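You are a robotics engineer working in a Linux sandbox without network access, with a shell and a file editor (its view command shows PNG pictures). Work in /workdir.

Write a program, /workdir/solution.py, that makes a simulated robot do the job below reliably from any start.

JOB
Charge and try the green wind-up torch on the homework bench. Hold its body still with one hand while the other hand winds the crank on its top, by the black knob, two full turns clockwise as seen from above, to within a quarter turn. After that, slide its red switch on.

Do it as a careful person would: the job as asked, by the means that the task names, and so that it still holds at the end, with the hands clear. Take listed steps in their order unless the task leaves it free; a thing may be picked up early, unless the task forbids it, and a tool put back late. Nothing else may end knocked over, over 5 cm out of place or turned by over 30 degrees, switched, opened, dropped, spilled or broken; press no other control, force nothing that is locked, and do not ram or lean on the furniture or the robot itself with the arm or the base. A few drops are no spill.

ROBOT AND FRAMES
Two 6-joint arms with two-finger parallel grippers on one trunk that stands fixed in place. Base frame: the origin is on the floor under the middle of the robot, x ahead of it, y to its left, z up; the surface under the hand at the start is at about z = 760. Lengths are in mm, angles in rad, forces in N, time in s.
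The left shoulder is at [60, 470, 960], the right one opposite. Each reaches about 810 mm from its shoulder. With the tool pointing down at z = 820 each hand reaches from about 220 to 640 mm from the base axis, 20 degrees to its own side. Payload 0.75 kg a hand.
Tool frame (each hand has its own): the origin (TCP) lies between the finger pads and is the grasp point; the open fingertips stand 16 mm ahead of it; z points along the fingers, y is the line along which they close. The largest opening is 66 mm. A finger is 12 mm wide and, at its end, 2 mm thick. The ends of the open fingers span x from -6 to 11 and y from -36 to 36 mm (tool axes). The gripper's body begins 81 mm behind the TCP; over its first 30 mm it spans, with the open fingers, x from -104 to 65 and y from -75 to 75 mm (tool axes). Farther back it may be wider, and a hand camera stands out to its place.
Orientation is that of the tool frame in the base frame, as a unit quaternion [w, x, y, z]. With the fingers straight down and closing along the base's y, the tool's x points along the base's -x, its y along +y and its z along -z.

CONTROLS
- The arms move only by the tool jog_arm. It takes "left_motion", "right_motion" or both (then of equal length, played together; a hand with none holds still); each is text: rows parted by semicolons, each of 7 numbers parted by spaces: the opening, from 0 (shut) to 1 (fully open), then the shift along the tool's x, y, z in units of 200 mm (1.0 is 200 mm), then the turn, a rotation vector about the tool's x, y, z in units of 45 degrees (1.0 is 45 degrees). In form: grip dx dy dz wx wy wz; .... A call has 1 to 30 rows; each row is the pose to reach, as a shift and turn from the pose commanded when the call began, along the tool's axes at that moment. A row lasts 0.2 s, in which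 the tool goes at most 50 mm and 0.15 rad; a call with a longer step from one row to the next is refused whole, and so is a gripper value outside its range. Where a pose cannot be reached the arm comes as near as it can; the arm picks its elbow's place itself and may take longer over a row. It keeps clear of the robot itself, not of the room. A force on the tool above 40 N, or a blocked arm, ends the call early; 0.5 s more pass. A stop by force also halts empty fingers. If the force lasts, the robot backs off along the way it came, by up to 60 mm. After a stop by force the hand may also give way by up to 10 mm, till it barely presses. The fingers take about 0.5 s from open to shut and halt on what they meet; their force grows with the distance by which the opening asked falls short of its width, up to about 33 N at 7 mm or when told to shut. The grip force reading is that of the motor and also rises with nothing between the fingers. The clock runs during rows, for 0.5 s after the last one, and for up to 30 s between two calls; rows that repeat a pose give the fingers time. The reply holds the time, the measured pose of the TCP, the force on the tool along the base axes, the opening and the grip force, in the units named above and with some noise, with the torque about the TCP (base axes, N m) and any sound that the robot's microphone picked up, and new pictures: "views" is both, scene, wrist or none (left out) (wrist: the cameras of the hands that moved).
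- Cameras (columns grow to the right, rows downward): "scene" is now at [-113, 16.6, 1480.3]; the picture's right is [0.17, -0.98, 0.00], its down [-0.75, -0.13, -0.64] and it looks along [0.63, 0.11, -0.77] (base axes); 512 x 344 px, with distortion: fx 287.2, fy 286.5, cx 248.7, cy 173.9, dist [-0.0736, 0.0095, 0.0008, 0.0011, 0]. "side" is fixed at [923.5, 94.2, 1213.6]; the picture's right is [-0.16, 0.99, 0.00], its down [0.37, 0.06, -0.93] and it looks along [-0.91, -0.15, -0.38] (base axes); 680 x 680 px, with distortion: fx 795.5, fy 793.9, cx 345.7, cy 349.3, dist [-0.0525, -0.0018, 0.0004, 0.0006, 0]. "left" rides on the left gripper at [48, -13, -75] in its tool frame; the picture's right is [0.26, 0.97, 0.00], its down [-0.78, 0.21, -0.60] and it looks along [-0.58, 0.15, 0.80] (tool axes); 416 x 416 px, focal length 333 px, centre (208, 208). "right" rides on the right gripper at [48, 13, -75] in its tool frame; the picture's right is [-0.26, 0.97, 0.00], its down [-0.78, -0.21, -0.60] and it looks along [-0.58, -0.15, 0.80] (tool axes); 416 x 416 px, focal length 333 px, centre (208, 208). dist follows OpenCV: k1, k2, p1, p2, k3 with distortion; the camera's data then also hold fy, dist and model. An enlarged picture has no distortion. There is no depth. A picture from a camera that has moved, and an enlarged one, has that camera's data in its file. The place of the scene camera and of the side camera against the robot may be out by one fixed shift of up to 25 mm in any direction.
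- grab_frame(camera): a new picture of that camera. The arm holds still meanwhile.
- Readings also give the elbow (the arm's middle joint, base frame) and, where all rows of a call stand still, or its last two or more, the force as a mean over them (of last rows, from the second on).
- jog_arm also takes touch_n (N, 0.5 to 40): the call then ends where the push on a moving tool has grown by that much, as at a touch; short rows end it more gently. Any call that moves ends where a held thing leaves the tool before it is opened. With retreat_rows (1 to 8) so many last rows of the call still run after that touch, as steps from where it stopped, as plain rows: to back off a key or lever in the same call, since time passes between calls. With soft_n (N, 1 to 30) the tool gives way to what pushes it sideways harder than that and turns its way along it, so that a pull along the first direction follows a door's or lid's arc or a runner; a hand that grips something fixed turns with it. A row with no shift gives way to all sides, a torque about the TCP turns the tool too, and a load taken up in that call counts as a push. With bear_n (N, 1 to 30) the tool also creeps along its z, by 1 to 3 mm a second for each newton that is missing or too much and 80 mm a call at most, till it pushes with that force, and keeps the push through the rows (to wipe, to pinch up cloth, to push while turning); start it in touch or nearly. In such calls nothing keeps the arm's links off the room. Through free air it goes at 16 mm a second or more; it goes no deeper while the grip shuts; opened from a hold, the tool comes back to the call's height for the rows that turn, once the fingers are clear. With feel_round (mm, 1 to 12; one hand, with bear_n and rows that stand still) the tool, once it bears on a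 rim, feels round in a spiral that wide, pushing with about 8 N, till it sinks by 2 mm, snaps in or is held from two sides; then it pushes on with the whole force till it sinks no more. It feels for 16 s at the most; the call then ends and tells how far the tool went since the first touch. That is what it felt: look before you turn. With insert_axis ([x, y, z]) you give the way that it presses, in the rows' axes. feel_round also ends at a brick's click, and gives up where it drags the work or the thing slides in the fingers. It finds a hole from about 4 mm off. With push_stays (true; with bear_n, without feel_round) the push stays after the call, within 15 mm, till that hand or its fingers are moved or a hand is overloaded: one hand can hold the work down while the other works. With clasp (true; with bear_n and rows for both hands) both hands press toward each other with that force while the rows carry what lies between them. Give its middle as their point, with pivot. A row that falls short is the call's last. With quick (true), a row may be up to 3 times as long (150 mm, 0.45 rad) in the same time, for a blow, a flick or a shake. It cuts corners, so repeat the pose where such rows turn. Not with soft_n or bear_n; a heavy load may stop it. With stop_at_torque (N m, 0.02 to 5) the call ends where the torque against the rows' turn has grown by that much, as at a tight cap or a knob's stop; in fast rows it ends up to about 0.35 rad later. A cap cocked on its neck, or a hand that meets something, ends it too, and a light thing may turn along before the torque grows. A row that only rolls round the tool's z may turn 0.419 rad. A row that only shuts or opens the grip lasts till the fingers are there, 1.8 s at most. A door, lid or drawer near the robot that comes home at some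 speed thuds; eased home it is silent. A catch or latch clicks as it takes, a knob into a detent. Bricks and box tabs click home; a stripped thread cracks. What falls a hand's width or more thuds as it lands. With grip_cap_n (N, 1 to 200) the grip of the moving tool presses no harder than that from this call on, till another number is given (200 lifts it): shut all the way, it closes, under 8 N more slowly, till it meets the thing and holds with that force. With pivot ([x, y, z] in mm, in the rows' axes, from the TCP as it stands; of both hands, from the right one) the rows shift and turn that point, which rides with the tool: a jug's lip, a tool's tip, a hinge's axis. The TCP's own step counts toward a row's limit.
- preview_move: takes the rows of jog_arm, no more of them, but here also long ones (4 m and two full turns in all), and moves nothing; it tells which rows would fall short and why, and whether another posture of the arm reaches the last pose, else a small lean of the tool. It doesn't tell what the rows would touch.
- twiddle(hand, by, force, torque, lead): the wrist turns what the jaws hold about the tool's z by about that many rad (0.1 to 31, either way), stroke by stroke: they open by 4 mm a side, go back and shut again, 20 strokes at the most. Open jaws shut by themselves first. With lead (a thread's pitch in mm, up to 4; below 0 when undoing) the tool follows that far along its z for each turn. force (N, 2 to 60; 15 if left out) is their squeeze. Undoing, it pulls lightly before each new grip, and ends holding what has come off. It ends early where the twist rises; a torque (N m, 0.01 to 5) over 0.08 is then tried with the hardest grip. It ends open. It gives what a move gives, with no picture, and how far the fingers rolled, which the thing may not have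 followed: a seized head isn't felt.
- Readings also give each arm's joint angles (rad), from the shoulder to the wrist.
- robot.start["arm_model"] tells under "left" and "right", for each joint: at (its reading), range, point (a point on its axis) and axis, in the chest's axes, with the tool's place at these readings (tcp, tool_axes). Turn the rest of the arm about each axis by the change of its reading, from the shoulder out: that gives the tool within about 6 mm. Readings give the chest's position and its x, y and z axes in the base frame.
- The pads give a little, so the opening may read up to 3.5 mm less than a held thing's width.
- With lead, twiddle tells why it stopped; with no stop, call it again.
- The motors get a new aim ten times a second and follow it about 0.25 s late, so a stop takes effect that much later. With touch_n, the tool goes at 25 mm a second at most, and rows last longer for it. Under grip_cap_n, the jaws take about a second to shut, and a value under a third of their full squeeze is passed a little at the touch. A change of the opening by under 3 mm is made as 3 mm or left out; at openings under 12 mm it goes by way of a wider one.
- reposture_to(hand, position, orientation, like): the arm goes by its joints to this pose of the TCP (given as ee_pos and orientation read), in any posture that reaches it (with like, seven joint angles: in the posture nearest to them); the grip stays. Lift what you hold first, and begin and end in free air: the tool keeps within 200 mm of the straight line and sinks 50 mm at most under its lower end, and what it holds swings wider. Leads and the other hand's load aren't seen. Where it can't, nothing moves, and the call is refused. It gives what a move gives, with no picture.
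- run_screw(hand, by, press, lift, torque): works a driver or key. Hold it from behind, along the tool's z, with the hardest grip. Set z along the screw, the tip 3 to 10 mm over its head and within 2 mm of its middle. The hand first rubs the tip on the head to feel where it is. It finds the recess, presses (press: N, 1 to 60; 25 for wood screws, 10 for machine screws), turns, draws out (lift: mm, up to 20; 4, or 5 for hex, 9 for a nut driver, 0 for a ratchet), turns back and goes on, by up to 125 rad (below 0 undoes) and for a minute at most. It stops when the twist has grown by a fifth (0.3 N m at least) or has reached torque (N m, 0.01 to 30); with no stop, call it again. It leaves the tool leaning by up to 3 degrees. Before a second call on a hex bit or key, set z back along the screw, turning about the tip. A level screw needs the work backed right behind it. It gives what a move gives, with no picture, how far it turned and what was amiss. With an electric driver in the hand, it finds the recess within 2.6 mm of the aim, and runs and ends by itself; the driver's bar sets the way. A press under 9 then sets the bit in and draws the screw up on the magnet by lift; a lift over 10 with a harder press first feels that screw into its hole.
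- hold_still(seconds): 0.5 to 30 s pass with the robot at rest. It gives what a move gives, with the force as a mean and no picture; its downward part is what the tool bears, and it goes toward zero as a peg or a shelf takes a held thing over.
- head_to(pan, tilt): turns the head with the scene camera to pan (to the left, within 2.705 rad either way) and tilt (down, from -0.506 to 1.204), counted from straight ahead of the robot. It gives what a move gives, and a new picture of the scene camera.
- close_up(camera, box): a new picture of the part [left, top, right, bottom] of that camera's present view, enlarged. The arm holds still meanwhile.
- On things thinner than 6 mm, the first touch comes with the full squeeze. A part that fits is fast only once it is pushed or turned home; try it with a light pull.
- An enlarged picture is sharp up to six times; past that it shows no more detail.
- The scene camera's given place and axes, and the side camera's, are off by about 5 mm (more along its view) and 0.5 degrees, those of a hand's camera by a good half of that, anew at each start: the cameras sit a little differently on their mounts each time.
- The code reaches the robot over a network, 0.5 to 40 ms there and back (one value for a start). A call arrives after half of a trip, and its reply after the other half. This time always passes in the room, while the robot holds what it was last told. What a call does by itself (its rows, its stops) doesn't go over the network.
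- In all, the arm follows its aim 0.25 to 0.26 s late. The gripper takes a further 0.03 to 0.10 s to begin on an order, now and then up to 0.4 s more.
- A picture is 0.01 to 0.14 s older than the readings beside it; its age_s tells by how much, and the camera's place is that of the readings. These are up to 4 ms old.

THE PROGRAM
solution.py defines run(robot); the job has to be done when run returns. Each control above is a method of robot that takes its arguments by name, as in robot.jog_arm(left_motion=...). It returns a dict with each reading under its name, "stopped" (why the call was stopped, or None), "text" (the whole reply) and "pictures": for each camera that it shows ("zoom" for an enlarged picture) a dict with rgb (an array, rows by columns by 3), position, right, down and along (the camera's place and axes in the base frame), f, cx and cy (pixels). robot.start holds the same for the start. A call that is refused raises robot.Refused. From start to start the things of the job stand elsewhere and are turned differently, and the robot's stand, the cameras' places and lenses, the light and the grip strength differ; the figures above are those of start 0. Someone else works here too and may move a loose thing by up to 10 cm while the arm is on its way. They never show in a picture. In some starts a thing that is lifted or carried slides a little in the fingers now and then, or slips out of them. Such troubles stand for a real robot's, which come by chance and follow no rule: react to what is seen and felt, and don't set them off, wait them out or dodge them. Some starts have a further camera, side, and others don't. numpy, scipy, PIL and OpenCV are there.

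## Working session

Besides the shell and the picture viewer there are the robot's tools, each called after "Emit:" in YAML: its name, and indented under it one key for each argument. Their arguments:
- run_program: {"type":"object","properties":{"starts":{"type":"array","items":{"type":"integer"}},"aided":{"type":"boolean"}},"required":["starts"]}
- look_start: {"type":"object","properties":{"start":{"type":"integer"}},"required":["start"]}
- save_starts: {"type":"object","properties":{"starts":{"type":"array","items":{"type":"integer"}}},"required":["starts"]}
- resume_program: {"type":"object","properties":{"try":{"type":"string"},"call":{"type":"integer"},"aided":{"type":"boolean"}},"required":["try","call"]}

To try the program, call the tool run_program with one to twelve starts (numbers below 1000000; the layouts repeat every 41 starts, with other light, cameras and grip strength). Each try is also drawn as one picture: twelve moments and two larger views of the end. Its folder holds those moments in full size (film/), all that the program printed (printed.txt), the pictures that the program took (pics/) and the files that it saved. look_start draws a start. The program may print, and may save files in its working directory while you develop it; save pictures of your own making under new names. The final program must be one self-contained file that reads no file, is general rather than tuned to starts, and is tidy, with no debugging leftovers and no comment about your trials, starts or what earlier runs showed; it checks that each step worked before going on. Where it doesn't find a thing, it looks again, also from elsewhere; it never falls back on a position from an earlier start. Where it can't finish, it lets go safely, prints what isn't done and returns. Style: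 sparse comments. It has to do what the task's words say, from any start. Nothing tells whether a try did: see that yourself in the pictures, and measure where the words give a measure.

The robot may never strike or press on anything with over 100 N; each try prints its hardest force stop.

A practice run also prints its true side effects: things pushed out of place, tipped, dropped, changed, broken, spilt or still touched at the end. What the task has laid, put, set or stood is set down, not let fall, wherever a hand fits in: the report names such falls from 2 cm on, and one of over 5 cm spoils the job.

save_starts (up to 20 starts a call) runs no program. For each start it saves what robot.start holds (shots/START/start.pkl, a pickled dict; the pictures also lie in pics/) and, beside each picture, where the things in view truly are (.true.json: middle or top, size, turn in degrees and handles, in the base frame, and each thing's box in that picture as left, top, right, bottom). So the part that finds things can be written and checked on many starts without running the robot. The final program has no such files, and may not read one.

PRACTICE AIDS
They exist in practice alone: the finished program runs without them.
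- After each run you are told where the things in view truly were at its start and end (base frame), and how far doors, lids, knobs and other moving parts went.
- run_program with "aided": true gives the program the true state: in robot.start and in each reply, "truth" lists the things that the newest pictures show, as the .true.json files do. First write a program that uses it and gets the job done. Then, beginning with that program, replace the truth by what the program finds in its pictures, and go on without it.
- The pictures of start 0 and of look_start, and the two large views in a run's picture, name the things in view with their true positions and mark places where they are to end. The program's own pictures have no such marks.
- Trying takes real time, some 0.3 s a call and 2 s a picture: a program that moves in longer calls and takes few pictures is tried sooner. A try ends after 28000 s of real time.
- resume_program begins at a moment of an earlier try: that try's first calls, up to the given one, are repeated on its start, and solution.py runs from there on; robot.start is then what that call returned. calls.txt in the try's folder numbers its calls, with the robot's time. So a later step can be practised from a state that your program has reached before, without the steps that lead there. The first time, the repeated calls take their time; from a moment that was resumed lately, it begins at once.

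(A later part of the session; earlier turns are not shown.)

```bash
cd /workdir && wc -l src/*.py dev/hooks.py && cat dev/mk.sh && cat src/10_geometry.py && cat src/20_vision.py
```

```text
  207 src/10_geometry.py
  312 src/20_vision.py
  192 src/25_plan.py
  201 src/30_arms.py
  334 src/40_job.py
   85 dev/hooks.py
 1331 total
cd /workdir; cat src/*.py dev/hooks.py > solution.py && python3 -B -c "import solution"
"""Wind the torch's crank two turns clockwise while holding its body, then slide its switch on.

Lengths are in mm, angles in rad. Poses are 4 x 4 matrices. The torch's frame lies on the bench
under its middle, with x from the lens to the crank end.
"""
import itertools

import cv2
import numpy as np
from scipy.spatial import ConvexHull
from scipy.spatial.transform import Rotation

BENCH = 760.0
HANDS = {"left": -1, "right": 1}
OTHER = {"left": "right", "right": "left"}
rad = np.radians


class Unfinished(Exception):
    """The job cannot be carried on."""


class Setback(Exception):
    """A step has failed in a way that letting go and starting afresh may mend."""


# ---------------------------------------------------------------- poses

def turn(x=0.0, y=0.0, z=0.0):
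    return Rotation.from_rotvec([x, y, z]).as_matrix()


def rotvec(matrix):
    return Rotation.from_matrix(matrix[:3, :3]).as_rotvec()


def pose(rotation=np.eye(3), position=(0, 0, 0)):
    result = np.eye(4)
    result[:3, :3], result[:3, 3] = rotation, position
    return result


def raised(frame, height):
    return pose(position=(0, 0, height)) @ frame


def apply(frame, points):
    return np.asarray(points) @ np.swapaxes(frame[..., :3, :3], -1, -2) + frame[..., None, :3, 3]


def lying(x, y, yaw):
    """The frame, or a stack of frames, of something flat on the bench."""
    frame = np.tile(np.eye(4), np.broadcast(x, y, yaw).shape + (1, 1))
    frame[..., 0, 0] = frame[..., 1, 1] = np.cos(yaw)
    frame[..., 0, 1], frame[..., 1, 0] = -np.sin(yaw), np.sin(yaw)
    frame[..., 0, 3], frame[..., 1, 3], frame[..., 2, 3] = x, y, BENCH
    return frame


def heading(frame):
    return np.arctan2(frame[..., 1, 0], frame[..., 0, 0])


def levelled(frame):
    return lying(frame[0, 3], frame[1, 3], heading(frame))


def wrap(angle):
    return (angle + np.pi) % (2 * np.pi) - np.pi


def apart(a, b):
    return np.linalg.norm(a[:3, 3] - b[:3, 3]), np.linalg.norm(rotvec(a[:3, :3].T @ b[:3, :3]))


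def steps_needed(a, b, step, angle):
    return max(1, int(np.ceil(max(np.array(apart(a, b)) / [step, angle]))))


def line(a, b, count):
    """Evenly spaced poses after a, up to b."""
    way, spin = b[:3, 3] - a[:3, 3], rotvec(a[:3, :3].T @ b[:3, :3])
    return [pose(a[:3, :3] @ turn(*(spin * s)), a[:3, 3] + way * s) for s in np.arange(1, count + 1) / count]


# ---------------------------------------------------------------- arm kinematics

SHOULDER = np.array([60.0, -470.0, 960.0])
UPPER_ARM, ELBOW_BEND, FOREARM, WRIST = 305.85, 0.196, 300.0, 199.7


def forward(hand, q):
    swing = turn(z=q[0])
    forearm = swing @ turn(y=q[1] + q[2])
    tool = forearm @ turn(z=q[3]) @ turn(y=q[4]) @ turn(z=q[5])
    elbow = SHOULDER * [1, HANDS[hand], 1] + UPPER_ARM * (swing @ turn(y=q[1] + ELBOW_BEND))[:, 2]
    return pose(tool, elbow + FOREARM * forearm[:, 2] + WRIST * tool[:, 2])


def inverse(hand, tool):
    """Joint angles for a pose or a stack of poses, elbow up and wrist bent down."""
    tool = np.asarray(tool)
    x, y, z = np.moveaxis(tool[..., :3, 3] - WRIST * tool[..., :3, 2] - SHOULDER * [1, HANDS[hand], 1], -1, 0)
    swing, chord, span = np.arctan2(y, x), np.arctan2(np.hypot(x, y), z), np.sqrt(x * x + y * y + z * z)
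    upper = chord - np.arccos(np.clip((UPPER_ARM**2 + span**2 - FOREARM**2) / (2 * UPPER_ARM * span), -1, 1))
    lower = chord + np.arccos(np.clip((FOREARM**2 + span**2 - UPPER_ARM**2) / (2 * FOREARM * span), -1, 1))
    along = np.stack([np.cos(swing) * np.sin(lower), np.sin(swing) * np.sin(lower), np.cos(lower)], -1)
    across = np.stack([-np.sin(swing), np.cos(swing), 0 * swing], -1)
    m = np.stack([np.cross(across, along), across, along], -2) @ tool[..., :3, :3]
    return np.stack([swing, upper - ELBOW_BEND, lower - upper + ELBOW_BEND, np.arctan2(m[..., 1, 2], m[..., 0, 2]),
                     np.arccos(np.clip(m[..., 2, 2], -1, 1)), np.arctan2(m[..., 2, 1], -m[..., 2, 0])], -1)


def jacobian(hand, q, point):
    """The way (m/rad) that each joint moves a point given in the tool's frame."""
    moves = np.array([apply(forward(hand, q + step), point)[0] for step in 0.001 * np.eye(6)])
    return (moves - apply(forward(hand, q), point)).T


def joint_room(q):
    """Roughly the angle left before a joint's end, the stretched arm or the straight wrist."""
    q = np.moveaxis(q, -1, 0)
    return np.min([1.7 - abs(q[0]), 1.17 - q[1], 0.4 * (q[2] - 0.55), 2.9 - q[2], 0.7 * (2.95 - abs(q[3])),
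                   0.7 * (q[4] - 0.15), 2.12 - q[4], 0.7 * (2.95 - abs(q[5]))], 0)


# ---------------------------------------------------------------- shapes

def ball(count):
    k = np.arange(count) + 0.5
    z = 1 - 2 * k / count
    return np.c_[np.sqrt(1 - z * z) * np.cos(2.4 * k), np.sqrt(1 - z * z) * np.sin(2.4 * k), z]


def corners(*spans):
    return np.array(list(itertools.product(*spans)), float)


def rounded_box(centre, half, radius, count):
    """Surface points, each with its normal."""
    normals = ball(count)
    return np.stack([centre + np.sign(normals) * (np.array(half) - radius) + radius * normals, normals])


def cylinder(radius, low, high, rounding):
    normals = ball(600)
    outward = normals * [1, 1, 0] / np.linalg.norm(normals[:, :2], axis=1, keepdims=True)
    heights = np.where(normals[:, 2:] > 0, high - rounding, low + rounding)
    return np.stack([outward * (radius - rounding) + heights * [0, 0, 1] + rounding * normals, normals])


def moved(frame, shape):
    return np.stack([apply(frame, shape[0]), shape[1] @ frame[:3, :3].T])


BODY_WIDTH, BODY_TOP = 55.0, 45.0
PIVOT, THROW, KNOB_WIDTH, KNOB_TOP = np.array([38.5, 0.0, 0.0]), 35.0, 16.0, 88.0
SWITCH, SWITCH_HALF, SWITCH_TRAVEL = np.array([-43.8, -4.0, 50.7]), (4.0, 6.9, 5.9), 14.0
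SHAPES = {"body": rounded_box((8.5, 0, 22.5), (74.9, 27.3, 22.4), 12.0, 1500),
          "head": moved(pose(turn(y=np.pi / 2), (0, 0, 22.5)), cylinder(21.1, -83.7, -64.0, 1.0)),
          "switch": rounded_box(SWITCH, SWITCH_HALF, 2.0, 300),
          "knob": moved(pose(position=(THROW, 0, 0)), cylinder(KNOB_WIDTH / 2, 60.0, KNOB_TOP, 1.0)),
          "lever": rounded_box((16, 0, 57), (22, 5.5, 2), 0.5, 60),
          "hub": cylinder(8.0, 55.0, 59.0, 0.5)}


def knob_at(crank):
    return PIVOT + THROW * np.array([np.cos(crank), np.sin(crank), 0])


def part_frame(name, crank, slide):
    if name in ("knob", "lever", "hub"):
        return pose(turn(z=crank), PIVOT)
    return pose(position=(slide * (name == "switch"), 0, 0))


def torch_parts(frame, crank, slide):
    return {name: moved(frame @ part_frame(name, crank, slide), shape) for name, shape in SHAPES.items()}


PAD = np.array([4.0, 0.0, 10.0])
HAND_BLOCKS = [corners((-30, 30), (-77, 77), (-106, -81)), corners((-35, 35), (-35, 35), (-230, -100)),
               corners((45, 65), (-23, 23), (-92, -70)),
               np.array([[x, y, z] for x, z in ((-104, -108), (-93, -92), (-30, -110), (-61, -142)) for y in (-23, 23)])]


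def finger(side, gap):
    outline = np.array([[-0.9, -0.4, 15.5], [8.9, -0.4, 15.5], [-0.9, 1.1, 15.5], [8.9, 1.1, 15.5],
                        [-20.9, 5.0, -40.5], [24.0, 5.0, -40.5], [-17.0, 28.4, -40.5], [19.2, 28.4, -40.5]])
    return (outline + [0, gap / 2, 0]) * [1, side, 1]


def finger_root(side, gap):
    return (corners((-24, 28), (5, 27), (-81, -40)) + [0, gap / 2, 0]) * [1, side, 1]


def hand_parts(gap):
    return [part(side, gap) for part in (finger, finger_root) for side in (-1, 1)] + HAND_BLOCKS


def grip_pose(point, pointing, tilt, pad=PAD):
    """Tool pose with the pads at the point, the fingers tilted towards a direction and the camera above them."""
    rotation = turn(z=pointing) @ turn(y=np.pi - tilt) @ turn(z=np.pi)
    return pose(rotation, np.asarray(point) - rotation @ pad)



# ---------------------------------------------------------------- pictures

def is_green(c):
    return (c[..., 1] > 1.05 * c[..., 0] + 2) & (c[..., 1] > 1.3 * c[..., 2]) & (c[..., 1] > 25)


def is_red(c):
    return (c[..., 0] > 1.9 * c[..., 1] + 10) & (c[..., 0] > 1.9 * c[..., 2]) & (c[..., 0] > 60)


def is_wood(c):
    r, g, b = np.moveaxis(c, -1, 0)
    return (r > 1.08 * g) & (r < 1.65 * g) & (g > 1.16 * b) & (g < 2.6 * b) & (r > 65)


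def is_black(c):
    return (c.max(-1) < 75) & ~is_green(c)


def is_grey(c):
    return (c.max(-1) - c.min(-1) < 10 + 0.2 * c.max(-1)) & ~is_green(c)


def is_dull(c):
    return is_black(c) | is_grey(c) & (c.max(-1) < 140)


# For each colour: its test, the channel weights that set it off, and the least step at an edge.
GREEN, RED = (is_green, (-1.0, 1.3, -0.3), 16), (is_red, (1.0, -1.0, 0.0), 30)
BLACK, METAL = (is_dull, (-0.6, -0.6, 0.9), 18), (is_grey, (-0.3, -0.7, 1.0), 16)
FINGER = (is_black, (-0.5, -0.5, 0.0), 25)
# For each part: its colour, and the parts that may lie in front of it.
LOOKS = {"body": (GREEN, ("head", "switch", "knob", "lever", "hub")), "switch": (RED, ("knob", "lever", "hub")),
         "head": (BLACK, ("body", "switch", "knob")), "knob": (BLACK, ()), "lever": (METAL, ("knob", "hub"))}


class View:
    """An undistorted picture, its camera, and the pixels that the robot's hands hide."""

    def __init__(self, picture):
        rgb = np.ascontiguousarray(picture["rgb"])
        self.focal = np.array([picture["f"], picture.get("fy") or picture["f"]])
        self.centre = np.array([picture["cx"], picture["cy"]])
        if picture.get("dist") is not None:
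            matrix = np.array([[self.focal[0], 0, self.centre[0]], [0, self.focal[1], self.centre[1]], [0, 0, 1]])
            rgb = cv2.undistort(rgb, matrix, np.array(picture["dist"], float))
        self.rgb = rgb.astype(np.float32)
        axes = np.array([picture["right"], picture["down"], picture["along"]]).T
        self.camera = pose(Rotation.from_matrix(axes).as_matrix(), picture["position"])
        self.hidden = np.zeros(rgb.shape[:2], bool)

    def depth(self, points):
        return (points - self.camera[:3, 3]) @ self.camera[:3, 2]

    def project(self, points):
        local = (points - self.camera[:3, 3]) @ self.camera[:3, :3]
        return local[..., :2] / np.maximum(local[..., 2:], 5.0) * self.focal + self.centre

    def ground(self, pixel, height):
        ray = self.camera[:3, :3] @ np.append((pixel - self.centre) / self.focal, 1)
        return self.camera[:3, 3] + ray * (height - self.camera[2, 3]) / min(ray[2], -1e-3)

    def sample(self, pixels, image=None, outside=0):
        image = self.rgb if image is None else image.astype(np.float32)
        maps = np.clip(pixels, -9, 9999).astype(np.float32)
        return cv2.remap(image, maps[..., 0], maps[..., 1], cv2.INTER_LINEAR, borderValue=(outside,) * 3)

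    def region(self, points, grow=0):
        mask = np.zeros(self.hidden.shape, np.uint8)
        if (self.depth(points) > 5).any():
            hull = cv2.convexHull(np.round(self.project(points)).astype(np.int32))
            cv2.fillConvexPoly(mask, hull, 1)
            if grow >= 1:
                cv2.polylines(mask, [hull], True, 1, 2 * int(min(grow, 60)))
        return mask > 0

    def hide(self, points, margin):
        self.hidden |= self.region(points, margin * self.focal[0] / max(self.depth(points).mean(), 40))

    def facing(self, shape):
        """A glossy part's points without the sides seen at a grazing angle, which mirror the bench."""
        points, normals = shape
        sight = self.camera[:3, 3] - points
        return points[(normals[:, 2] > 0) | ((sight * normals).sum(1) > 0.25 * np.linalg.norm(sight, axis=1))]

    def outline(self, points, spacing):
        """Points along a convex part's silhouette, with their pixels and outward normals."""
        points = points[self.depth(points) > 15]
        if len(points) < 4:
            return np.zeros((0, 3)), np.zeros((0, 2)), np.zeros((0, 2))
        order = cv2.convexHull(self.project(points).astype(np.float32), returnPoints=False)[:, 0]
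        ring = points[np.append(order, order[0])]
        pixels, depth = self.project(ring), self.depth(ring)
        sides = np.diff(pixels, axis=0)
        lengths = np.linalg.norm(sides, axis=1) + 1e-9
        ends = np.cumsum(lengths)
        marks = np.arange(spacing / 2, ends[-1], spacing)
        i = np.searchsorted(ends, marks)
        share = 1 - (ends[i] - marks) / lengths[i]
        share = share / depth[i + 1] / (share / depth[i + 1] + (1 - share) / depth[i])
        spots = ring[i] + share[:, None] * (ring[i + 1] - ring[i])
        return spots, self.project(spots), sides[i][:, ::-1] * [1, -1] / lengths[i, None]

    def edges(self, points, colour, reach, spacing, covered, grain=1.0):
        """Where a part's silhouette really runs: model points, found pixels, normals, and how many were sought."""
        spots, pixels, normals = self.outline(points, spacing)
        if len(spots):
            free = self.sample(pixels[:, None] + np.array([-3, 0, 3])[:, None] * normals[:, None], covered, 1).max(1) == 0
            spots, pixels, normals = spots[free], pixels[free], normals[free]
        if not len(spots):
            return spots, pixels, normals, 0
        test, weights, least = colour
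        steps = np.arange(-reach - 4, reach + 4.1, 0.5)
        places = pixels[:, None] + grain * steps[:, None] * normals[:, None]
        colours, blocked = self.sample(places), self.sample(places, self.hidden, 1) > 0
        level, inside = colours @ np.array(weights), test(colours)
        drop = level[:, :-6] - level[:, 6:]
        least = least * np.clip(np.maximum(colours[:, :-16], colours[:, 16:]).sum(-1) / 350, 0.4, 1)
        beyond = ~inside[:, 14:-2] & ~inside[:, 16:] | (level[:, 2:-14] - level[:, 14:-2] > 1.6 * least)
        fits = inside[:, :-16] & inside[:, 2:-14] & beyond & (drop[:, 5:-5] > least)
        fits &= ~blocked[:, :-16] & ~blocked[:, 16:]
        score = fits * drop[:, 5:-5] * (1 - 0.3 * abs(steps[8:-8]) / reach)
        window = score.argmax(1)[:, None] + np.arange(11)
        peak = np.take_along_axis(drop, window, 1)
        peak = np.maximum(peak - 0.6 * peak.max(1, keepdims=True), 0) + 1e-9
        offset = grain * (peak * steps[window + 3]).sum(1) / peak.sum(1)
        found = score.max(1) > 0
        return spots[found], (pixels + offset[:, None] * normals)[found], normals[found], len(spots)


def solve(misfit, start, mean, spread, scale):
    """Robust least squares with a Gaussian prior; gives the values, their covariance and the last misfits."""
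    values = np.array(start, float)
    for _ in range(4):
        errors = misfit(values)
        slope = np.stack([(misfit(values + 0.01 * step) - errors) / 0.01 for step in np.eye(len(values))], 1)
        weights = 1 / (1 + (errors / scale) ** 2) / max(scale, 1.0) ** 2
        normal = slope.T @ (slope * weights[:, None]) + np.diag(1 / spread**2)
        values -= np.linalg.solve(normal, slope.T @ (errors * weights) + (values - mean) / spread**2)
    return values, np.linalg.inv(normal), misfit(values)


def mount_offset(view, tool, gap):
    """How far a hand's camera sits off its nominal place (tool axes), from the outline of the open fingers."""
    fingers = [finger(side, gap) for side in (-1, 1)]
    covered = np.zeros(view.hidden.shape, bool)
    covered[int(0.8 * len(covered)):] = True
    best, best_count = None, 0
    for start in ((0, 0, 0), (2, 0, 3), (-2, 0, -3), (0, 3, 0), (0, -3, 0)):
        offset = np.array(start, float)
        for reach in (16, 9, 5, 3):
            found = [view.edges(apply(tool, f - offset), FINGER, reach, 5, covered) for f in fingers]
            spots, pixels, normals = (np.concatenate([f[k] for f in found]) for k in range(3))
            spots = spots + tool[:3, :3] @ offset

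            def misfit(values):
                return ((view.project(spots - tool[:3, :3] @ values) - pixels) * normals).sum(1)

            offset, _, errors = solve(misfit, offset, 0, np.full(3, 3.0), max(reach / 4, 0.7))
        count = (abs(errors) < 1).sum()
        if count > max(best_count, 0.45 * sum(f[3] for f in found)) and abs(offset).max() < 12:
            best, best_count = offset, count
    return best


class Sighting:
    """The torch as one picture shows it: its frame, the crank's angle and the switch's travel."""

    def __init__(self, frame, crank, slide):
        self.frame, self.crank, self.slide = frame, crank, slide
        self.matched, self.sought = dict.fromkeys(LOOKS, 0), dict.fromkeys(LOOKS, 0)
        self.doubt = np.full(8, np.inf)
        self.green_inside, self.green_around = 0.0, 1.0

    def shows(self, part, least, share):
        return self.matched[part] >= max(least, share * self.sought[part])

    def shows_crank(self):
        return self.matched["knob"] + self.matched["lever"] >= 10 and self.doubt[6] < 5

    def sound(self):
        colour_fits = self.green_inside > 0.55 and self.green_around < 0.15
        return self.shows("body", 18, 0.45) and colour_fits and self.doubt[:2].max() < 2


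def fit_outline(view, guess, slack, reaches):
    """Fit the torch's silhouettes to a picture.

    slack: how far the guess may be off in height (mm), tilt and crank angle (degrees) and switch travel (mm).
    """
    middle = np.array([0.0, 0.0, 35.0])
    anchor = apply(guess.frame, middle)[0]
    spread = np.array([25, 25, slack[0], slack[1], slack[1], 12, min(slack[2], 20), slack[3]], float)
    pixels_per_mm = view.focal[0] / max(view.depth(apply(guess.frame, (8.5, 0, 22.5))[0]), 60)
    grain = max(1.0, pixels_per_mm / 1.5)

    def state(v):
        rotation = guess.frame[:3, :3] @ turn(*rad(v[3:6]))
        frame = pose(rotation, anchor + guess.frame[:3, :3] @ v[:3] - rotation @ middle)
        return frame, guess.crank + rad(v[6]), guess.slide + v[7]

    def place(name, frame, crank, slide):
        return frame @ part_frame(name, crank, slide)

    values = np.zeros(8)
    for reach in reaches:
        now = state(values)
        parts, found = torch_parts(*now), {}
        regions = {name: view.region(shape[0], 2) for name, shape in parts.items()}
        for name, (colour, covers) in LOOKS.items():
            covered = np.any([view.hidden] + [regions[other] for other in covers], 0)
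            sampling = (6, covered, grain) if name == "body" else (4, covered)
            spots, *edges = view.edges(view.facing(parts[name]), colour, reach, *sampling)
            found[name] = apply(np.linalg.inv(place(name, *now)), spots), *edges

        def misfit(v):
            trial = state(v)
            return np.concatenate([((view.project(apply(place(name, *trial), spots)) - pixels) * normals).sum(1)
                                   for name, (spots, pixels, normals, _) in found.items()])

        values, covariance, errors = solve(misfit, values, 0, spread, max(reach / 4, 0.8))
    result = Sighting(*state(values))
    result.doubt = np.sqrt(np.diag(covariance))
    close = abs(errors) < max(1.8, 0.7 * pixels_per_mm)
    for name, hits in zip(found, np.split(close, np.cumsum([len(f[0]) for f in found.values()]))):
        result.matched[name], result.sought[name] = int(hits.sum()), found[name][3]
    bare = ~np.any([view.hidden] + [regions[other] for other in LOOKS["body"][1]], 0)
    inside = bare & view.region(view.facing(parts["body"]))
    around = bare & view.region(parts["body"][0], 9) & ~view.region(parts["body"][0], 3)
    result.green_inside, result.green_around = (is_green(view.rgb[m]).sum() / max(m.sum(), 1) for m in (inside, around))
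    return result


def rough_frames(view, near, reach, yaws, slide):
    """The likeliest flat poses of the torch near a place, by matching its silhouette in a plan view."""
    cell, height, half = 2.5, BENCH + 35, 56
    more = int(reach / cell)
    seen = ~view.hidden * 1.0
    green, black, red = (test(view.rgb) * seen for test in (is_green, is_black, is_red))
    evidence = {"body": green - 0.8 * (seen - green) + 0.5 * black, "switch": 4 * red - green, "head": 0.6 * black - green}
    axis = np.arange(-half - more, half + more + 1) * cell
    grid = np.stack(np.broadcast_arrays(near[0] + axis[None], near[1] + axis[:, None], height), -1)
    plans = {name: view.sample(view.project(grid), image) for name, image in evidence.items()}
    eye, results = view.camera[:3, 3], []
    for yaw in yaws:
        parts, shapes = torch_parts(lying(near[0], near[1], yaw), 0, slide), {}
        for name in evidence:
            rays = parts[name][0] - eye
            plan = (eye + rays * (height - eye[2]) / np.minimum(rays[:, 2:], -10))[:, :2] - near[:2]
            hull = cv2.convexHull(np.round(plan / cell + half).astype(np.int32))
            shapes[name] = cv2.fillConvexPoly(np.zeros((2 * half + 1,) * 2, np.float32), hull, 1)
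        shapes["head"] *= 1 - shapes["body"]
        shapes["body"] *= 1 - shapes["switch"]
        score = sum(cv2.matchTemplate(plans[name], shapes[name], cv2.TM_CCORR) for name in evidence)
        _, value, _, (i, j) = cv2.minMaxLoc(score)
        results.append((value, lying(near[0] + (i - more) * cell, near[1] + (j - more) * cell, yaw)))
    return [frame for _, frame in sorted(results, key=lambda r: -r[0])]


def rough_crank(view, frame, angles):
    """The angle at which the picture best shows a bare lever and a black knob."""
    lever = corners(np.linspace(11, 27, 6), (-2.5, 0, 2.5), (59,))
    knob = corners(THROW + np.array([-4, 0, 4]), (-4, 0, 4), (76, 82, 88))
    coloured = is_green(view.rgb) | is_wood(view.rgb)
    bare = np.where(view.hidden, 0.5, ~coloured)
    black = np.where(view.hidden, 0.5, 0.5 * is_dull(view.rgb) + 0.5 * ~coloured)
    frames = np.array([frame @ pose(turn(z=a), PIVOT) for a in angles])
    score = sum(view.sample(view.project(apply(frames, dots)), image, 0.5).mean(1)
                for dots, image in ((lever, bare), (knob, black)))
    offsets = wrap(angles - angles[score.argmax()])
    return angles[score.argmax()] + offsets[(score >= score.max() - 0.03) & (abs(offsets) < 0.4)].mean()


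def rough_slide(view, frame):
    """The travel at which the picture best shows the red switch."""
    travels = np.arange(-3, SWITCH_TRAVEL + 3.1, 0.5)
    top = SWITCH + corners((-3, -1, 1, 3), (-4, 0, 4), (SWITCH_HALF[2],))
    score = view.sample(view.project(apply(frame, top + travels[:, None, None] * [1, 0, 0])), is_red(view.rgb)).mean(1)
    return travels[score >= score.max() - 0.05].mean()


def search(view, guess, reach, yaws, slack):
    """Find the torch around a guess; None if no pose there matches the picture."""
    first = rough_frames(view, guess.frame[:3, 3], reach, heading(guess.frame) + yaws, guess.slide)
    starts = [first[0]] + [f for f in first if abs(wrap(heading(f) - heading(first[0]))) > 2][:1]
    starts = [rough_frames(view, f[:3, 3], 20, heading(f) + rad(np.arange(-8, 9, 4)), guess.slide)[0] for f in starts]
    cranks = guess.crank + rad(np.arange(-slack[2], slack[2] + 1, 4))
    best = None
    for frame in starts + [guess.frame]:
        seen = Sighting(frame, guess.crank, guess.slide)
        for reaches in ((14, 8, 5), (8, 5, 3, 3)):
            crank = rough_crank(view, seen.frame, cranks) if slack[2] > 20 else guess.crank
            slide = rough_slide(view, seen.frame) if slack[3] > 3 else guess.slide
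            seen = fit_outline(view, Sighting(seen.frame, crank, slide), slack, reaches)
        if seen.sound() and (best is None or sum(seen.matched.values()) > sum(best.matched.values())):
            best = seen
    return best


def green_places(view):
    """Bench positions of the green patches that are large enough to be the torch, largest first."""
    green = cv2.morphologyEx(is_green(view.rgb).astype(np.uint8), cv2.MORPH_CLOSE, np.ones((3, 3), np.uint8))
    _, _, stats, centres = cv2.connectedComponentsWithStats(green)
    places = []
    for area, centre in zip(stats[1:, cv2.CC_STAT_AREA], centres[1:]):
        place = view.ground(centre, BENCH + 30)
        size = area * (view.depth(place) / view.focal[0]) ** 2
        if 1200 < size < 25000 and np.hypot(*place[:2]) < 1100:
            places.append((size, place))
    return [place for _, place in sorted(places, key=lambda p: -p[0])]
```

```bash
cd /workdir && cat src/25_plan.py && cat src/30_arms.py
```

```text
# ---------------------------------------------------------------- where and how to take the torch

HOVER, LOW_HOVER = 100.0, 38.0
FRONT_GRIP = grip_pose((-36, 0, 22), 0, rad(40))
REAR_GRIP = grip_pose((62, 0, 22), np.pi, rad(40))
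KNOB_PAD = PAD - [1.5, 0, 1.3]
SWITCH_FACE = SWITCH[0] - SWITCH_HALF[0]


def knob_grip(crank, yaw=0.0):
    return grip_pose(knob_at(crank) + [0, 0, 76], np.pi + yaw, rad(40), KNOB_PAD)


def thumb(x, height):
    """Shut fingers with their leading edge at x and their lowest corner at a height over the body."""
    return grip_pose((x, SWITCH[1], BODY_TOP + height + 4), 0, rad(25), np.array([8.9, 0, 15.5]))


def above(grip, height):
    """A pose over a grip on the body; at the crank end it lies back, behind the crank."""
    x = apply(grip, PAD)[0, 0]
    return pose(position=((74 - x) * (x > 30), 0, height)) @ grip


def vantage(grip):
    """A pose above a grip from which the hand's camera sees the torch between the fingers."""
    sight = grip[:3, :3] @ [44, 0, -85]
    back = sight[:2] * min(HOVER / sight[2], 110 / np.linalg.norm(sight[:2]))
    return pose(position=(*back, HOVER)) @ grip


FRONT_POSES = [FRONT_GRIP, vantage(FRONT_GRIP), thumb(SWITCH_FACE - 8, 0), thumb(SWITCH_FACE + 18, 0)]
REAR_POSES = [REAR_GRIP, vantage(REAR_GRIP)] + [knob_grip(a) for a in rad(np.arange(0, 360, 45))]
UPRIGHT_GRIPS = [grip_pose((0, 0, 22), pointing, 0) for pointing in (0, np.pi)]
YAWS = rad([15, 45, 70, 80, 90, 100, 110, 135, 165])
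PLACES = lying(*corners(range(320, 541, 15), range(-180, 181, 20), np.r_[YAWS, -YAWS]).T)


def reach_room(hand, frames, poses):
    """The least joint room over some poses on the torch, going on from the first, for each place of the torch."""
    angles = inverse(hand, frames[:, None] @ np.array(poses))
    return joint_room(angles[:, :1] + wrap(angles - angles[:, :1])).min(1)


def front_hand(frame):
    return "right" if heading(frame) > 0 else "left"


def work_room(frames):
    """The joint room that the tightest step of the job leaves, for each place of the torch."""
    rooms = [np.minimum(reach_room(hand, frames, FRONT_POSES), reach_room(OTHER[hand], frames, REAR_POSES))
             for hand in ("right", "left")]
    return np.where(heading(frames) > 0, *rooms)


def plan_stroke(hand, torch, crank, most):
    """Hand poses for a long stroke that the arm has room for. The knob doesn't spin, so the hand turns with it."""
    strokes = []
    for length in np.unique(np.minimum(rad([20, 30, 40, 50, 60]), most)):
        for first in np.arange(length - rad(35), rad(35.1), rad(5)):
            poses = [knob_grip(crank - gone, first - gone) for gone in np.linspace(0, length, 7)]
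            room = reach_room(hand, torch[None], [knob_grip(crank)] + poses)[0]
            strokes.append((length + 8 * min(room, 0.18) + room - 0.1 * abs(first - length / 2), poses))
    return max(strokes, key=lambda stroke: stroke[0])[1]


def crank_under(grip):
    """The crank angle that brings the knob to a hand's pads."""
    x, y, _ = apply(grip, KNOB_PAD)[0] - PIVOT
    return np.arctan2(y, x)


def misses_crank(grip, crank, margin=7.0):
    """Whether the open hand can come down to a grip without meeting the crank."""
    parts = torch_parts(np.eye(4), crank, 0)
    dots = np.vstack([parts["knob"][0, ::10], parts["hub"][0, ::20], parts["lever"][0]])
    way = [grip, above(grip, 2 * LOW_HOVER)] + line(grip, above(grip, LOW_HOVER), 4)
    local = apply(np.linalg.inv(way), dots).reshape(-1, 3)
    faces = [ConvexHull(part).equations for part in hand_parts(66)]
    return all((local @ f[:, :3].T + f[:, 3]).max(1).min() > margin for f in faces)


def carrying_grips(crank):
    grips = [grip_pose((x, 0, 22), pointing, rad(tilt)) for x in (-42, -30, -15, 0, 43, 50, 60)
             for pointing in (0, np.pi) for tilt in (*range(-40, 41, 10), 45)]
    return [grip for grip in grips if misses_crank(grip, crank)]


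class Bench:
    """A plan of the bench top from the scene camera: distances to its edge, to paper and to standing things."""
    CELL = 5.0
    SLAB = 22.0  # The slab's front face looks like so much more of its top.

    def __init__(self, view, sighting):
        self.origin = np.array([100.0, -900.0])
        x, y = np.meshgrid(np.arange(170) * self.CELL, np.arange(360) * self.CELL)
        pixels = view.project(np.stack([x + self.origin[0], y + self.origin[1], np.full(x.shape, BENCH)], -1))
        parts = torch_parts(sighting.frame, sighting.crank, 0).values()
        own = view.sample(pixels, np.any([view.region(shape[0], 4) for shape in parts], 0)) > 0
        colours = view.sample(pixels)
        wood, light = is_wood(colours), colours.sum(-1)
        usual = np.median(light[wood])
        nearby = (self.distance(own) < 220) | (np.hypot(x + self.origin[0] - 450, y + self.origin[1]) < 420)
        lit = self.patches((wood & nearby & (light > 0.8 * usual)) | own, 7)
        top = self.filled([np.vstack([c for c in lit if cv2.contourArea(c) > 300])], x.shape)
        white = (colours.min(-1) > 0.3 * usual) & (colours[..., 2] > 0.8 * colours[..., 0])
        paper = self.filled([c for c in self.patches(white, 1) if cv2.contourArea(c) > 120], x.shape)
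        self.to_edge = self.distance(~top) - self.distance(top) - self.SLAB
        self.to_paper = self.distance(paper)
        flat = wood | own | white | (light > 1.1 * usual) | (self.to_paper < 8)
        self.to_things = self.distance(~flat & (self.to_edge > 0))

    @staticmethod
    def patches(mask, least):
        mask = cv2.morphologyEx(mask.astype(np.uint8), cv2.MORPH_OPEN, np.ones((least, least), np.uint8))
        return cv2.findContours(mask, cv2.RETR_EXTERNAL, cv2.CHAIN_APPROX_SIMPLE)[0]

    @staticmethod
    def filled(contours, shape):
        mask = np.zeros(shape, np.uint8)
        for contour in contours:
            cv2.fillConvexPoly(mask, cv2.convexHull(contour), 1)
        return mask > 0

    def distance(self, mask):
        return self.CELL * np.minimum(cv2.distanceTransform((~mask).astype(np.uint8), cv2.DIST_L2, 5), 200)

    def lack(self, plan, frames, points, wanted):
        """By how much the worst of some points falls short of a wanted distance, for each frame."""
        cells = np.round((apply(frames, points)[..., :2] - self.origin) / self.CELL).astype(int)
        i, j = np.moveaxis(np.clip(cells, 0, np.array(plan.shape[::-1]) - 1), -1, 0)
        return np.maximum(wanted - plan[j, i], 0).max(-1)

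    def hazard(self, frames):
        """The cost of the torch lying at these places."""
        axis = corners(np.linspace(-60, 60, 5), (0,), (0,))
        return (0.002 * self.lack(self.to_edge, frames, np.zeros((1, 3)), 85)
                + 0.02 * self.lack(self.to_edge, frames, np.zeros((1, 3)), 45)
                + 0.005 * self.lack(self.to_edge, frames, axis, 25)
                + 0.01 * self.lack(self.to_things, frames, axis, 50))

    def crowding(self, frames, grips):
        """The cost of the hand's low parts coming near standing things or the robot's deck."""
        parts = hand_parts(66)
        dots = np.vstack([(part[:, None] + part[None]).reshape(-1, 3) / 2 for part in parts])
        dots = np.unique(np.round(np.vstack([apply(grip, dots) for grip in grips]) / 15), axis=0) * 15
        dots = dots[dots[:, 2] < 100]
        deck = np.maximum(205 - apply(frames, dots)[..., 0], 0).max(-1)
        return 0.004 * self.lack(self.to_things, frames, dots, 30) + 0.01 * deck

    def fitness(self, frames):
        """How well the job can be done with the torch at these places."""
        on_paper = self.lack(self.to_paper, frames, corners(np.linspace(-70, 70, 5), (0,), (0,)), 45)
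        return (np.minimum(work_room(frames), 0.24) - self.hazard(frames) - 0.002 * on_paper
                - self.crowding(frames, [FRONT_GRIP, REAR_GRIP]))


def way_between(start, goals, shares):
    """Frames on the straight way from the start to a goal, or to each of a stack of goals."""
    x, y = (start[k, 3] + (goals[..., k, 3, None] - start[k, 3]) * shares for k in (0, 1))
    return lying(x, y, heading(start) + wrap(heading(goals) - heading(start))[..., None] * shares)


def plan_carry(bench, torch, choices):
    """The best of some (hand, grip) choices with its goal, as (score, hand, grip, goal), or None.

    A goal is a good place for the job or, failing that, one where the torch can be gripped anew.
    """
    fitness = bench.fitness(PLACES)
    regrip = np.max([reach_room(hand, PLACES, [grip]) for hand in HANDS for grip in UPRIGHT_GRIPS], 0)
    worth = np.maximum(fitness, fitness.max() - 0.18 + np.minimum(regrip - 0.25, 0) - bench.hazard(PLACES))
    goals, worth = PLACES[worth > fitness.max() - 0.3], worth[worth > fitness.max() - 0.3]
    ways = way_between(torch, goals, np.linspace(0, 1, 7))
    worth -= bench.hazard(ways).mean(1) + 0.0001 * np.linalg.norm(goals[:, :3, 3] - torch[:3, 3], axis=1)
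    worth -= 0.02 * abs(wrap(heading(goals) - heading(torch)))
    best = None
    for hand, grip in choices:
        most = min(reach_room(hand, torch[None], [grip, above(grip, HOVER), vantage(grip)])[0], 0.15)
        if most < 0.01:
            continue
        angles = inverse(hand, ways @ grip)
        room = np.minimum(joint_room(angles).min(1), reach_room(hand, goals, [raised(grip, HOVER)]))
        usable = (room > 0.005) & (abs(np.diff(angles, axis=1)).max((1, 2)) < 1.5)
        awkward = 0.25 * ((apply(grip, PAD)[0, 0] - 5) / 50) ** 4 + 0.15 * max(-grip[2, 0], 0)
        score = np.where(usable, worth + np.minimum(room, most) - awkward, -np.inf)
        picks = np.argsort(-score)[:60]
        score = score[picks] - bench.crowding(ways[picks], [grip]).max(1)
        if score.max() > (best[0] if best else -np.inf):
            best = score.max(), hand, grip, goals[picks[score.argmax()]]
    return best


# ---------------------------------------------------------------- arms

# Joint reading minus command while a joint turns up (first row) or down; refined as the arm moves.
LAG = np.array([[-3, -12, -9, -4, -2, -8], [3, 32, 10, 4, 9, 8]]) / 1000
LAG_RANGE = np.array([10, 22, 16, 16, 16, 16]) / 1000
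STIFFNESS = np.array([180, 190, 245, 100, 100, 50])  # N m/rad
DOWN = np.array([0.0, 0.0, -1.0])


class Rig:
    """The robot with its newest readings."""

    def __init__(self, robot):
        self.robot, self.reading = robot, robot.start
        self.arms = {hand: Arm(self, hand) for hand in HANDS}

    def send(self, paths):
        """Command poses as they are, for one arm or both together; False if the robot stopped short."""
        legs = [list(zip([arm.aim] + aims, aims)) for arm, aims in paths.items()]
        counts = np.max([[steps_needed(a, b, 45, 0.14) for a, b in leg] for leg in legs], 0)
        poses = [[p for (a, b), count in zip(leg, counts) for p in line(a, b, count)] for leg in legs]
        for first in range(0, counts.sum(), 30):
            batch = {arm: aims[first:first + 30] for arm, aims in zip(paths, poses)}
            self.reading = self.robot.jog_arm(**{arm.hand + "_motion": arm.rows(aims) for arm, aims in batch.items()})
            for arm, aims in batch.items():
                arm.aim = aims[-1]
            if self.reading["stopped"]:
                # A stop sets the commands of both arms to where they are.
                for arm in self.arms.values():
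                    arm.aim, arm.pushing = arm.read(), np.zeros(6)
            if self.reading["stopped"] or "out of reach" in self.reading["text"]:
                return False
        return True

    def view(self, picture, camera):
        """A picture with its camera where it really is and the hands blanked out."""
        view = View(picture)
        if camera in self.arms:
            arm = self.arms[camera]
            view.camera = arm.tool() @ pose(position=arm.mount) @ np.linalg.inv(arm.read()) @ view.camera
        for hand, arm in self.arms.items():
            parts = hand_parts(arm.gap())
            for points in parts[:4] if hand == camera else parts:
                view.hide(apply(arm.tool(), points), 0.8 if hand == camera else 4)
        return view

    def picture(self, camera):
        return self.robot.grab_frame(camera=camera)["pictures"][camera]

    def scene(self, pan, tilt):
        self.reading = self.robot.head_to(pan=pan, tilt=tilt)
        return self.view(self.reading["pictures"]["scene"], "scene")

    def zoom(self, scene, place):
        half = np.array([60, 40])
        middle = np.clip(scene.project(place), half, np.array(scene.hidden.shape[::-1]) - half)
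        box = [int(value) for value in np.r_[middle - half, middle + half]]
        return self.view(self.robot.close_up(camera="scene", box=box)["pictures"]["zoom"], "scene")


class Arm:
    """One arm. The poses that it takes and gives are where the fingers really are, as far as is known."""

    def __init__(self, rig, hand):
        self.rig, self.hand = rig, hand
        self.aim, self.opening = self.read(), 1.0
        self.lag, self.way = LAG.copy(), np.zeros(6)
        self.pushing, self.stance = np.zeros(6), None
        self.bias, self.twist, self.offset, self.mount = np.zeros(6), np.eye(3), np.zeros(3), np.zeros(3)

    # ---- where the hand is

    def read(self):
        w, x, y, z = self.rig.reading[self.hand + "_orientation"]
        return pose(Rotation.from_quat([x, y, z, w]).as_matrix(), self.rig.reading[self.hand + "_ee_pos"])

    def gap(self):
        return self.rig.reading[self.hand + "_finger_gap"]

    def joints(self):
        return inverse(self.hand, self.read())

    def tool(self):
        model = forward(self.hand, self.joints() + self.bias)
        return pose(self.twist @ model[:3, :3], model[:3, 3] + self.offset)

    def joints_for(self, tool):
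        return inverse(self.hand, pose(self.twist.T @ tool[:3, :3], tool[:3, 3] - self.offset)) - self.bias

    def correct(self, tool):
        """Note where the hand really is."""
        model = forward(self.hand, self.joints() + self.bias)
        self.twist, self.offset = tool[:3, :3] @ model[:3, :3].T, tool[:3, 3] - model[:3, 3]

    def calibrate(self, samples):
        """Find the errors of the joint readings from pairs of readings and real poses."""
        def misfit(values):
            models = [forward(self.hand, angles + rad(values[:6])) for angles, _ in samples]
            return np.ravel([np.r_[model[:3, 3] + values[6:] - real[:3, 3], 60 * rotvec(model @ np.linalg.inv(real))]
                             for model, (_, real) in zip(models, samples)])

        tool = self.tool()
        self.bias = rad(solve(misfit, np.zeros(9), 0, np.array([3] + [1.5] * 5 + [50] * 3), 1.5)[0][:6])
        self.correct(tool)

    # ---- commands

    def rows(self, aims):
        steps = np.linalg.inv(self.aim) @ np.array(aims)
        rows = [np.r_[self.opening, step[:3, 3] / 200, rotvec(step) / rad(45)] for step in steps]
        return "; ".join(" ".join(f"{value:.5f}" for value in row) for row in rows)

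    def lead(self, angles, force, point=PAD):
        """How far the joints' commands must lie ahead to exert a force at a point given in the tool's frame."""
        return force @ jacobian(self.hand, angles, point) / STIFFNESS

    def commands(self, path, leads):
        """The poses to command for a path of joint angles, each joint led by its friction and its load."""
        now, command = self.joints(), inverse(self.hand, self.aim) - self.pushing
        self.way, aims = np.zeros(6), []
        for angles, self.pushing in zip(path, leads):
            moving = abs(angles - now) > 0.0015
            self.way = np.where(moving, np.sign(angles - now), self.way)
            now = np.where(moving, angles, now)
            command = np.where(self.way == 0, command, angles - np.where(self.way > 0, *self.lag))
            aims.append(forward(self.hand, command + self.pushing))
        return aims

    def slack(self):
        """The pose to command for staying here with every joint midway in its friction."""
        self.stance, self.pushing = self.joints() - self.lag.mean(0), np.zeros(6)
        return forward(self.hand, self.stance)

    def brace(self, down, force=np.zeros(3), point=PAD):
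        """The pose to command for staying where the arm went slack, bearing down and exerting a further force."""
        self.pushing = self.lead(self.stance, down * DOWN) + self.lead(self.stance, force, point)
        return forward(self.hand, self.stance + self.pushing)

    # ---- moves

    def drive(self, path, learn=True):
        """Follow joint angles; in free air, learn the friction from how the joints trail."""
        done = self.rig.send({self: self.commands(path, np.zeros((len(path), 6)))})
        if done and learn:
            trailing = np.clip(self.joints() - inverse(self.hand, self.aim), LAG - LAG_RANGE, LAG + LAG_RANGE)
            self.lag = np.where([self.way > 0, self.way < 0], trailing, self.lag)
        return done

    def limber(self):
        """Sway every joint both ways, in free air, to learn its friction and where its command lies."""
        middle, trailing = self.joints(), []
        sway = np.array([0.015, -0.03, 0.04, 0.03, -0.03, -0.03])
        for angles in (middle + sway, middle):
            if not self.drive([angles] * 2, learn=False):
                return
            trailing.append(self.joints() - inverse(self.hand, self.aim))
        measured = np.where([sway > 0, sway < 0], *trailing)
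        shift = (measured - LAG).mean(0)
        excess = shift - np.clip(shift, -LAG_RANGE / 2, LAG_RANGE / 2)
        self.aim = forward(self.hand, inverse(self.hand, self.aim) + excess)
        self.lag = np.clip(measured - excess, LAG - LAG_RANGE, LAG + LAG_RANGE)

    def swing(self, target):
        """Go to a pose joint by joint, through free air."""
        start, end = self.joints(), self.joints_for(target)
        count = int(np.ceil(max(abs(end - start) * [14, 14, 14, 9, 9, 9]))) + 3
        shares = (1 - np.cos(np.pi * np.arange(1, count + 1) / count)) / 2
        return self.drive([start + (end - start) * share for share in shares], learn=False)

    def move(self, target, step=12.0, learn=True):
        path = line(self.tool(), target, steps_needed(self.tool(), target, step, step / 200))
        return self.drive([self.joints_for(p) for p in path], learn)

    def settle(self, target, tolerance=1.5):
        """Take up what friction left over; gives the distance that remains."""
        for _ in range(3):
            distance, angle = apart(self.tool(), target)
            if distance < tolerance and angle < 0.02 or not self.drive([self.joints_for(target)] * 2):
                break
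        return apart(self.tool(), target)[0]

    def grip(self, gap):
        self.opening = gap / 66
        self.rig.send({self: [self.aim] * 3})
        return self.gap()

    def rise(self, height):
        """Go straight up until the fingers are about so high over the bench."""
        for _ in range(2):
            lacking = BENCH + height - self.tool()[2, 3]
            if lacking > 8:
                self.move(raised(self.tool(), lacking), 15)

    def park(self):
        place = pose(turn(y=np.pi), (300, -380 * HANDS[self.hand], 1080))
        for _ in range(2):
            if apart(self.tool(), place)[0] > 70:
                self.rise(130)
                self.swing(place)
```

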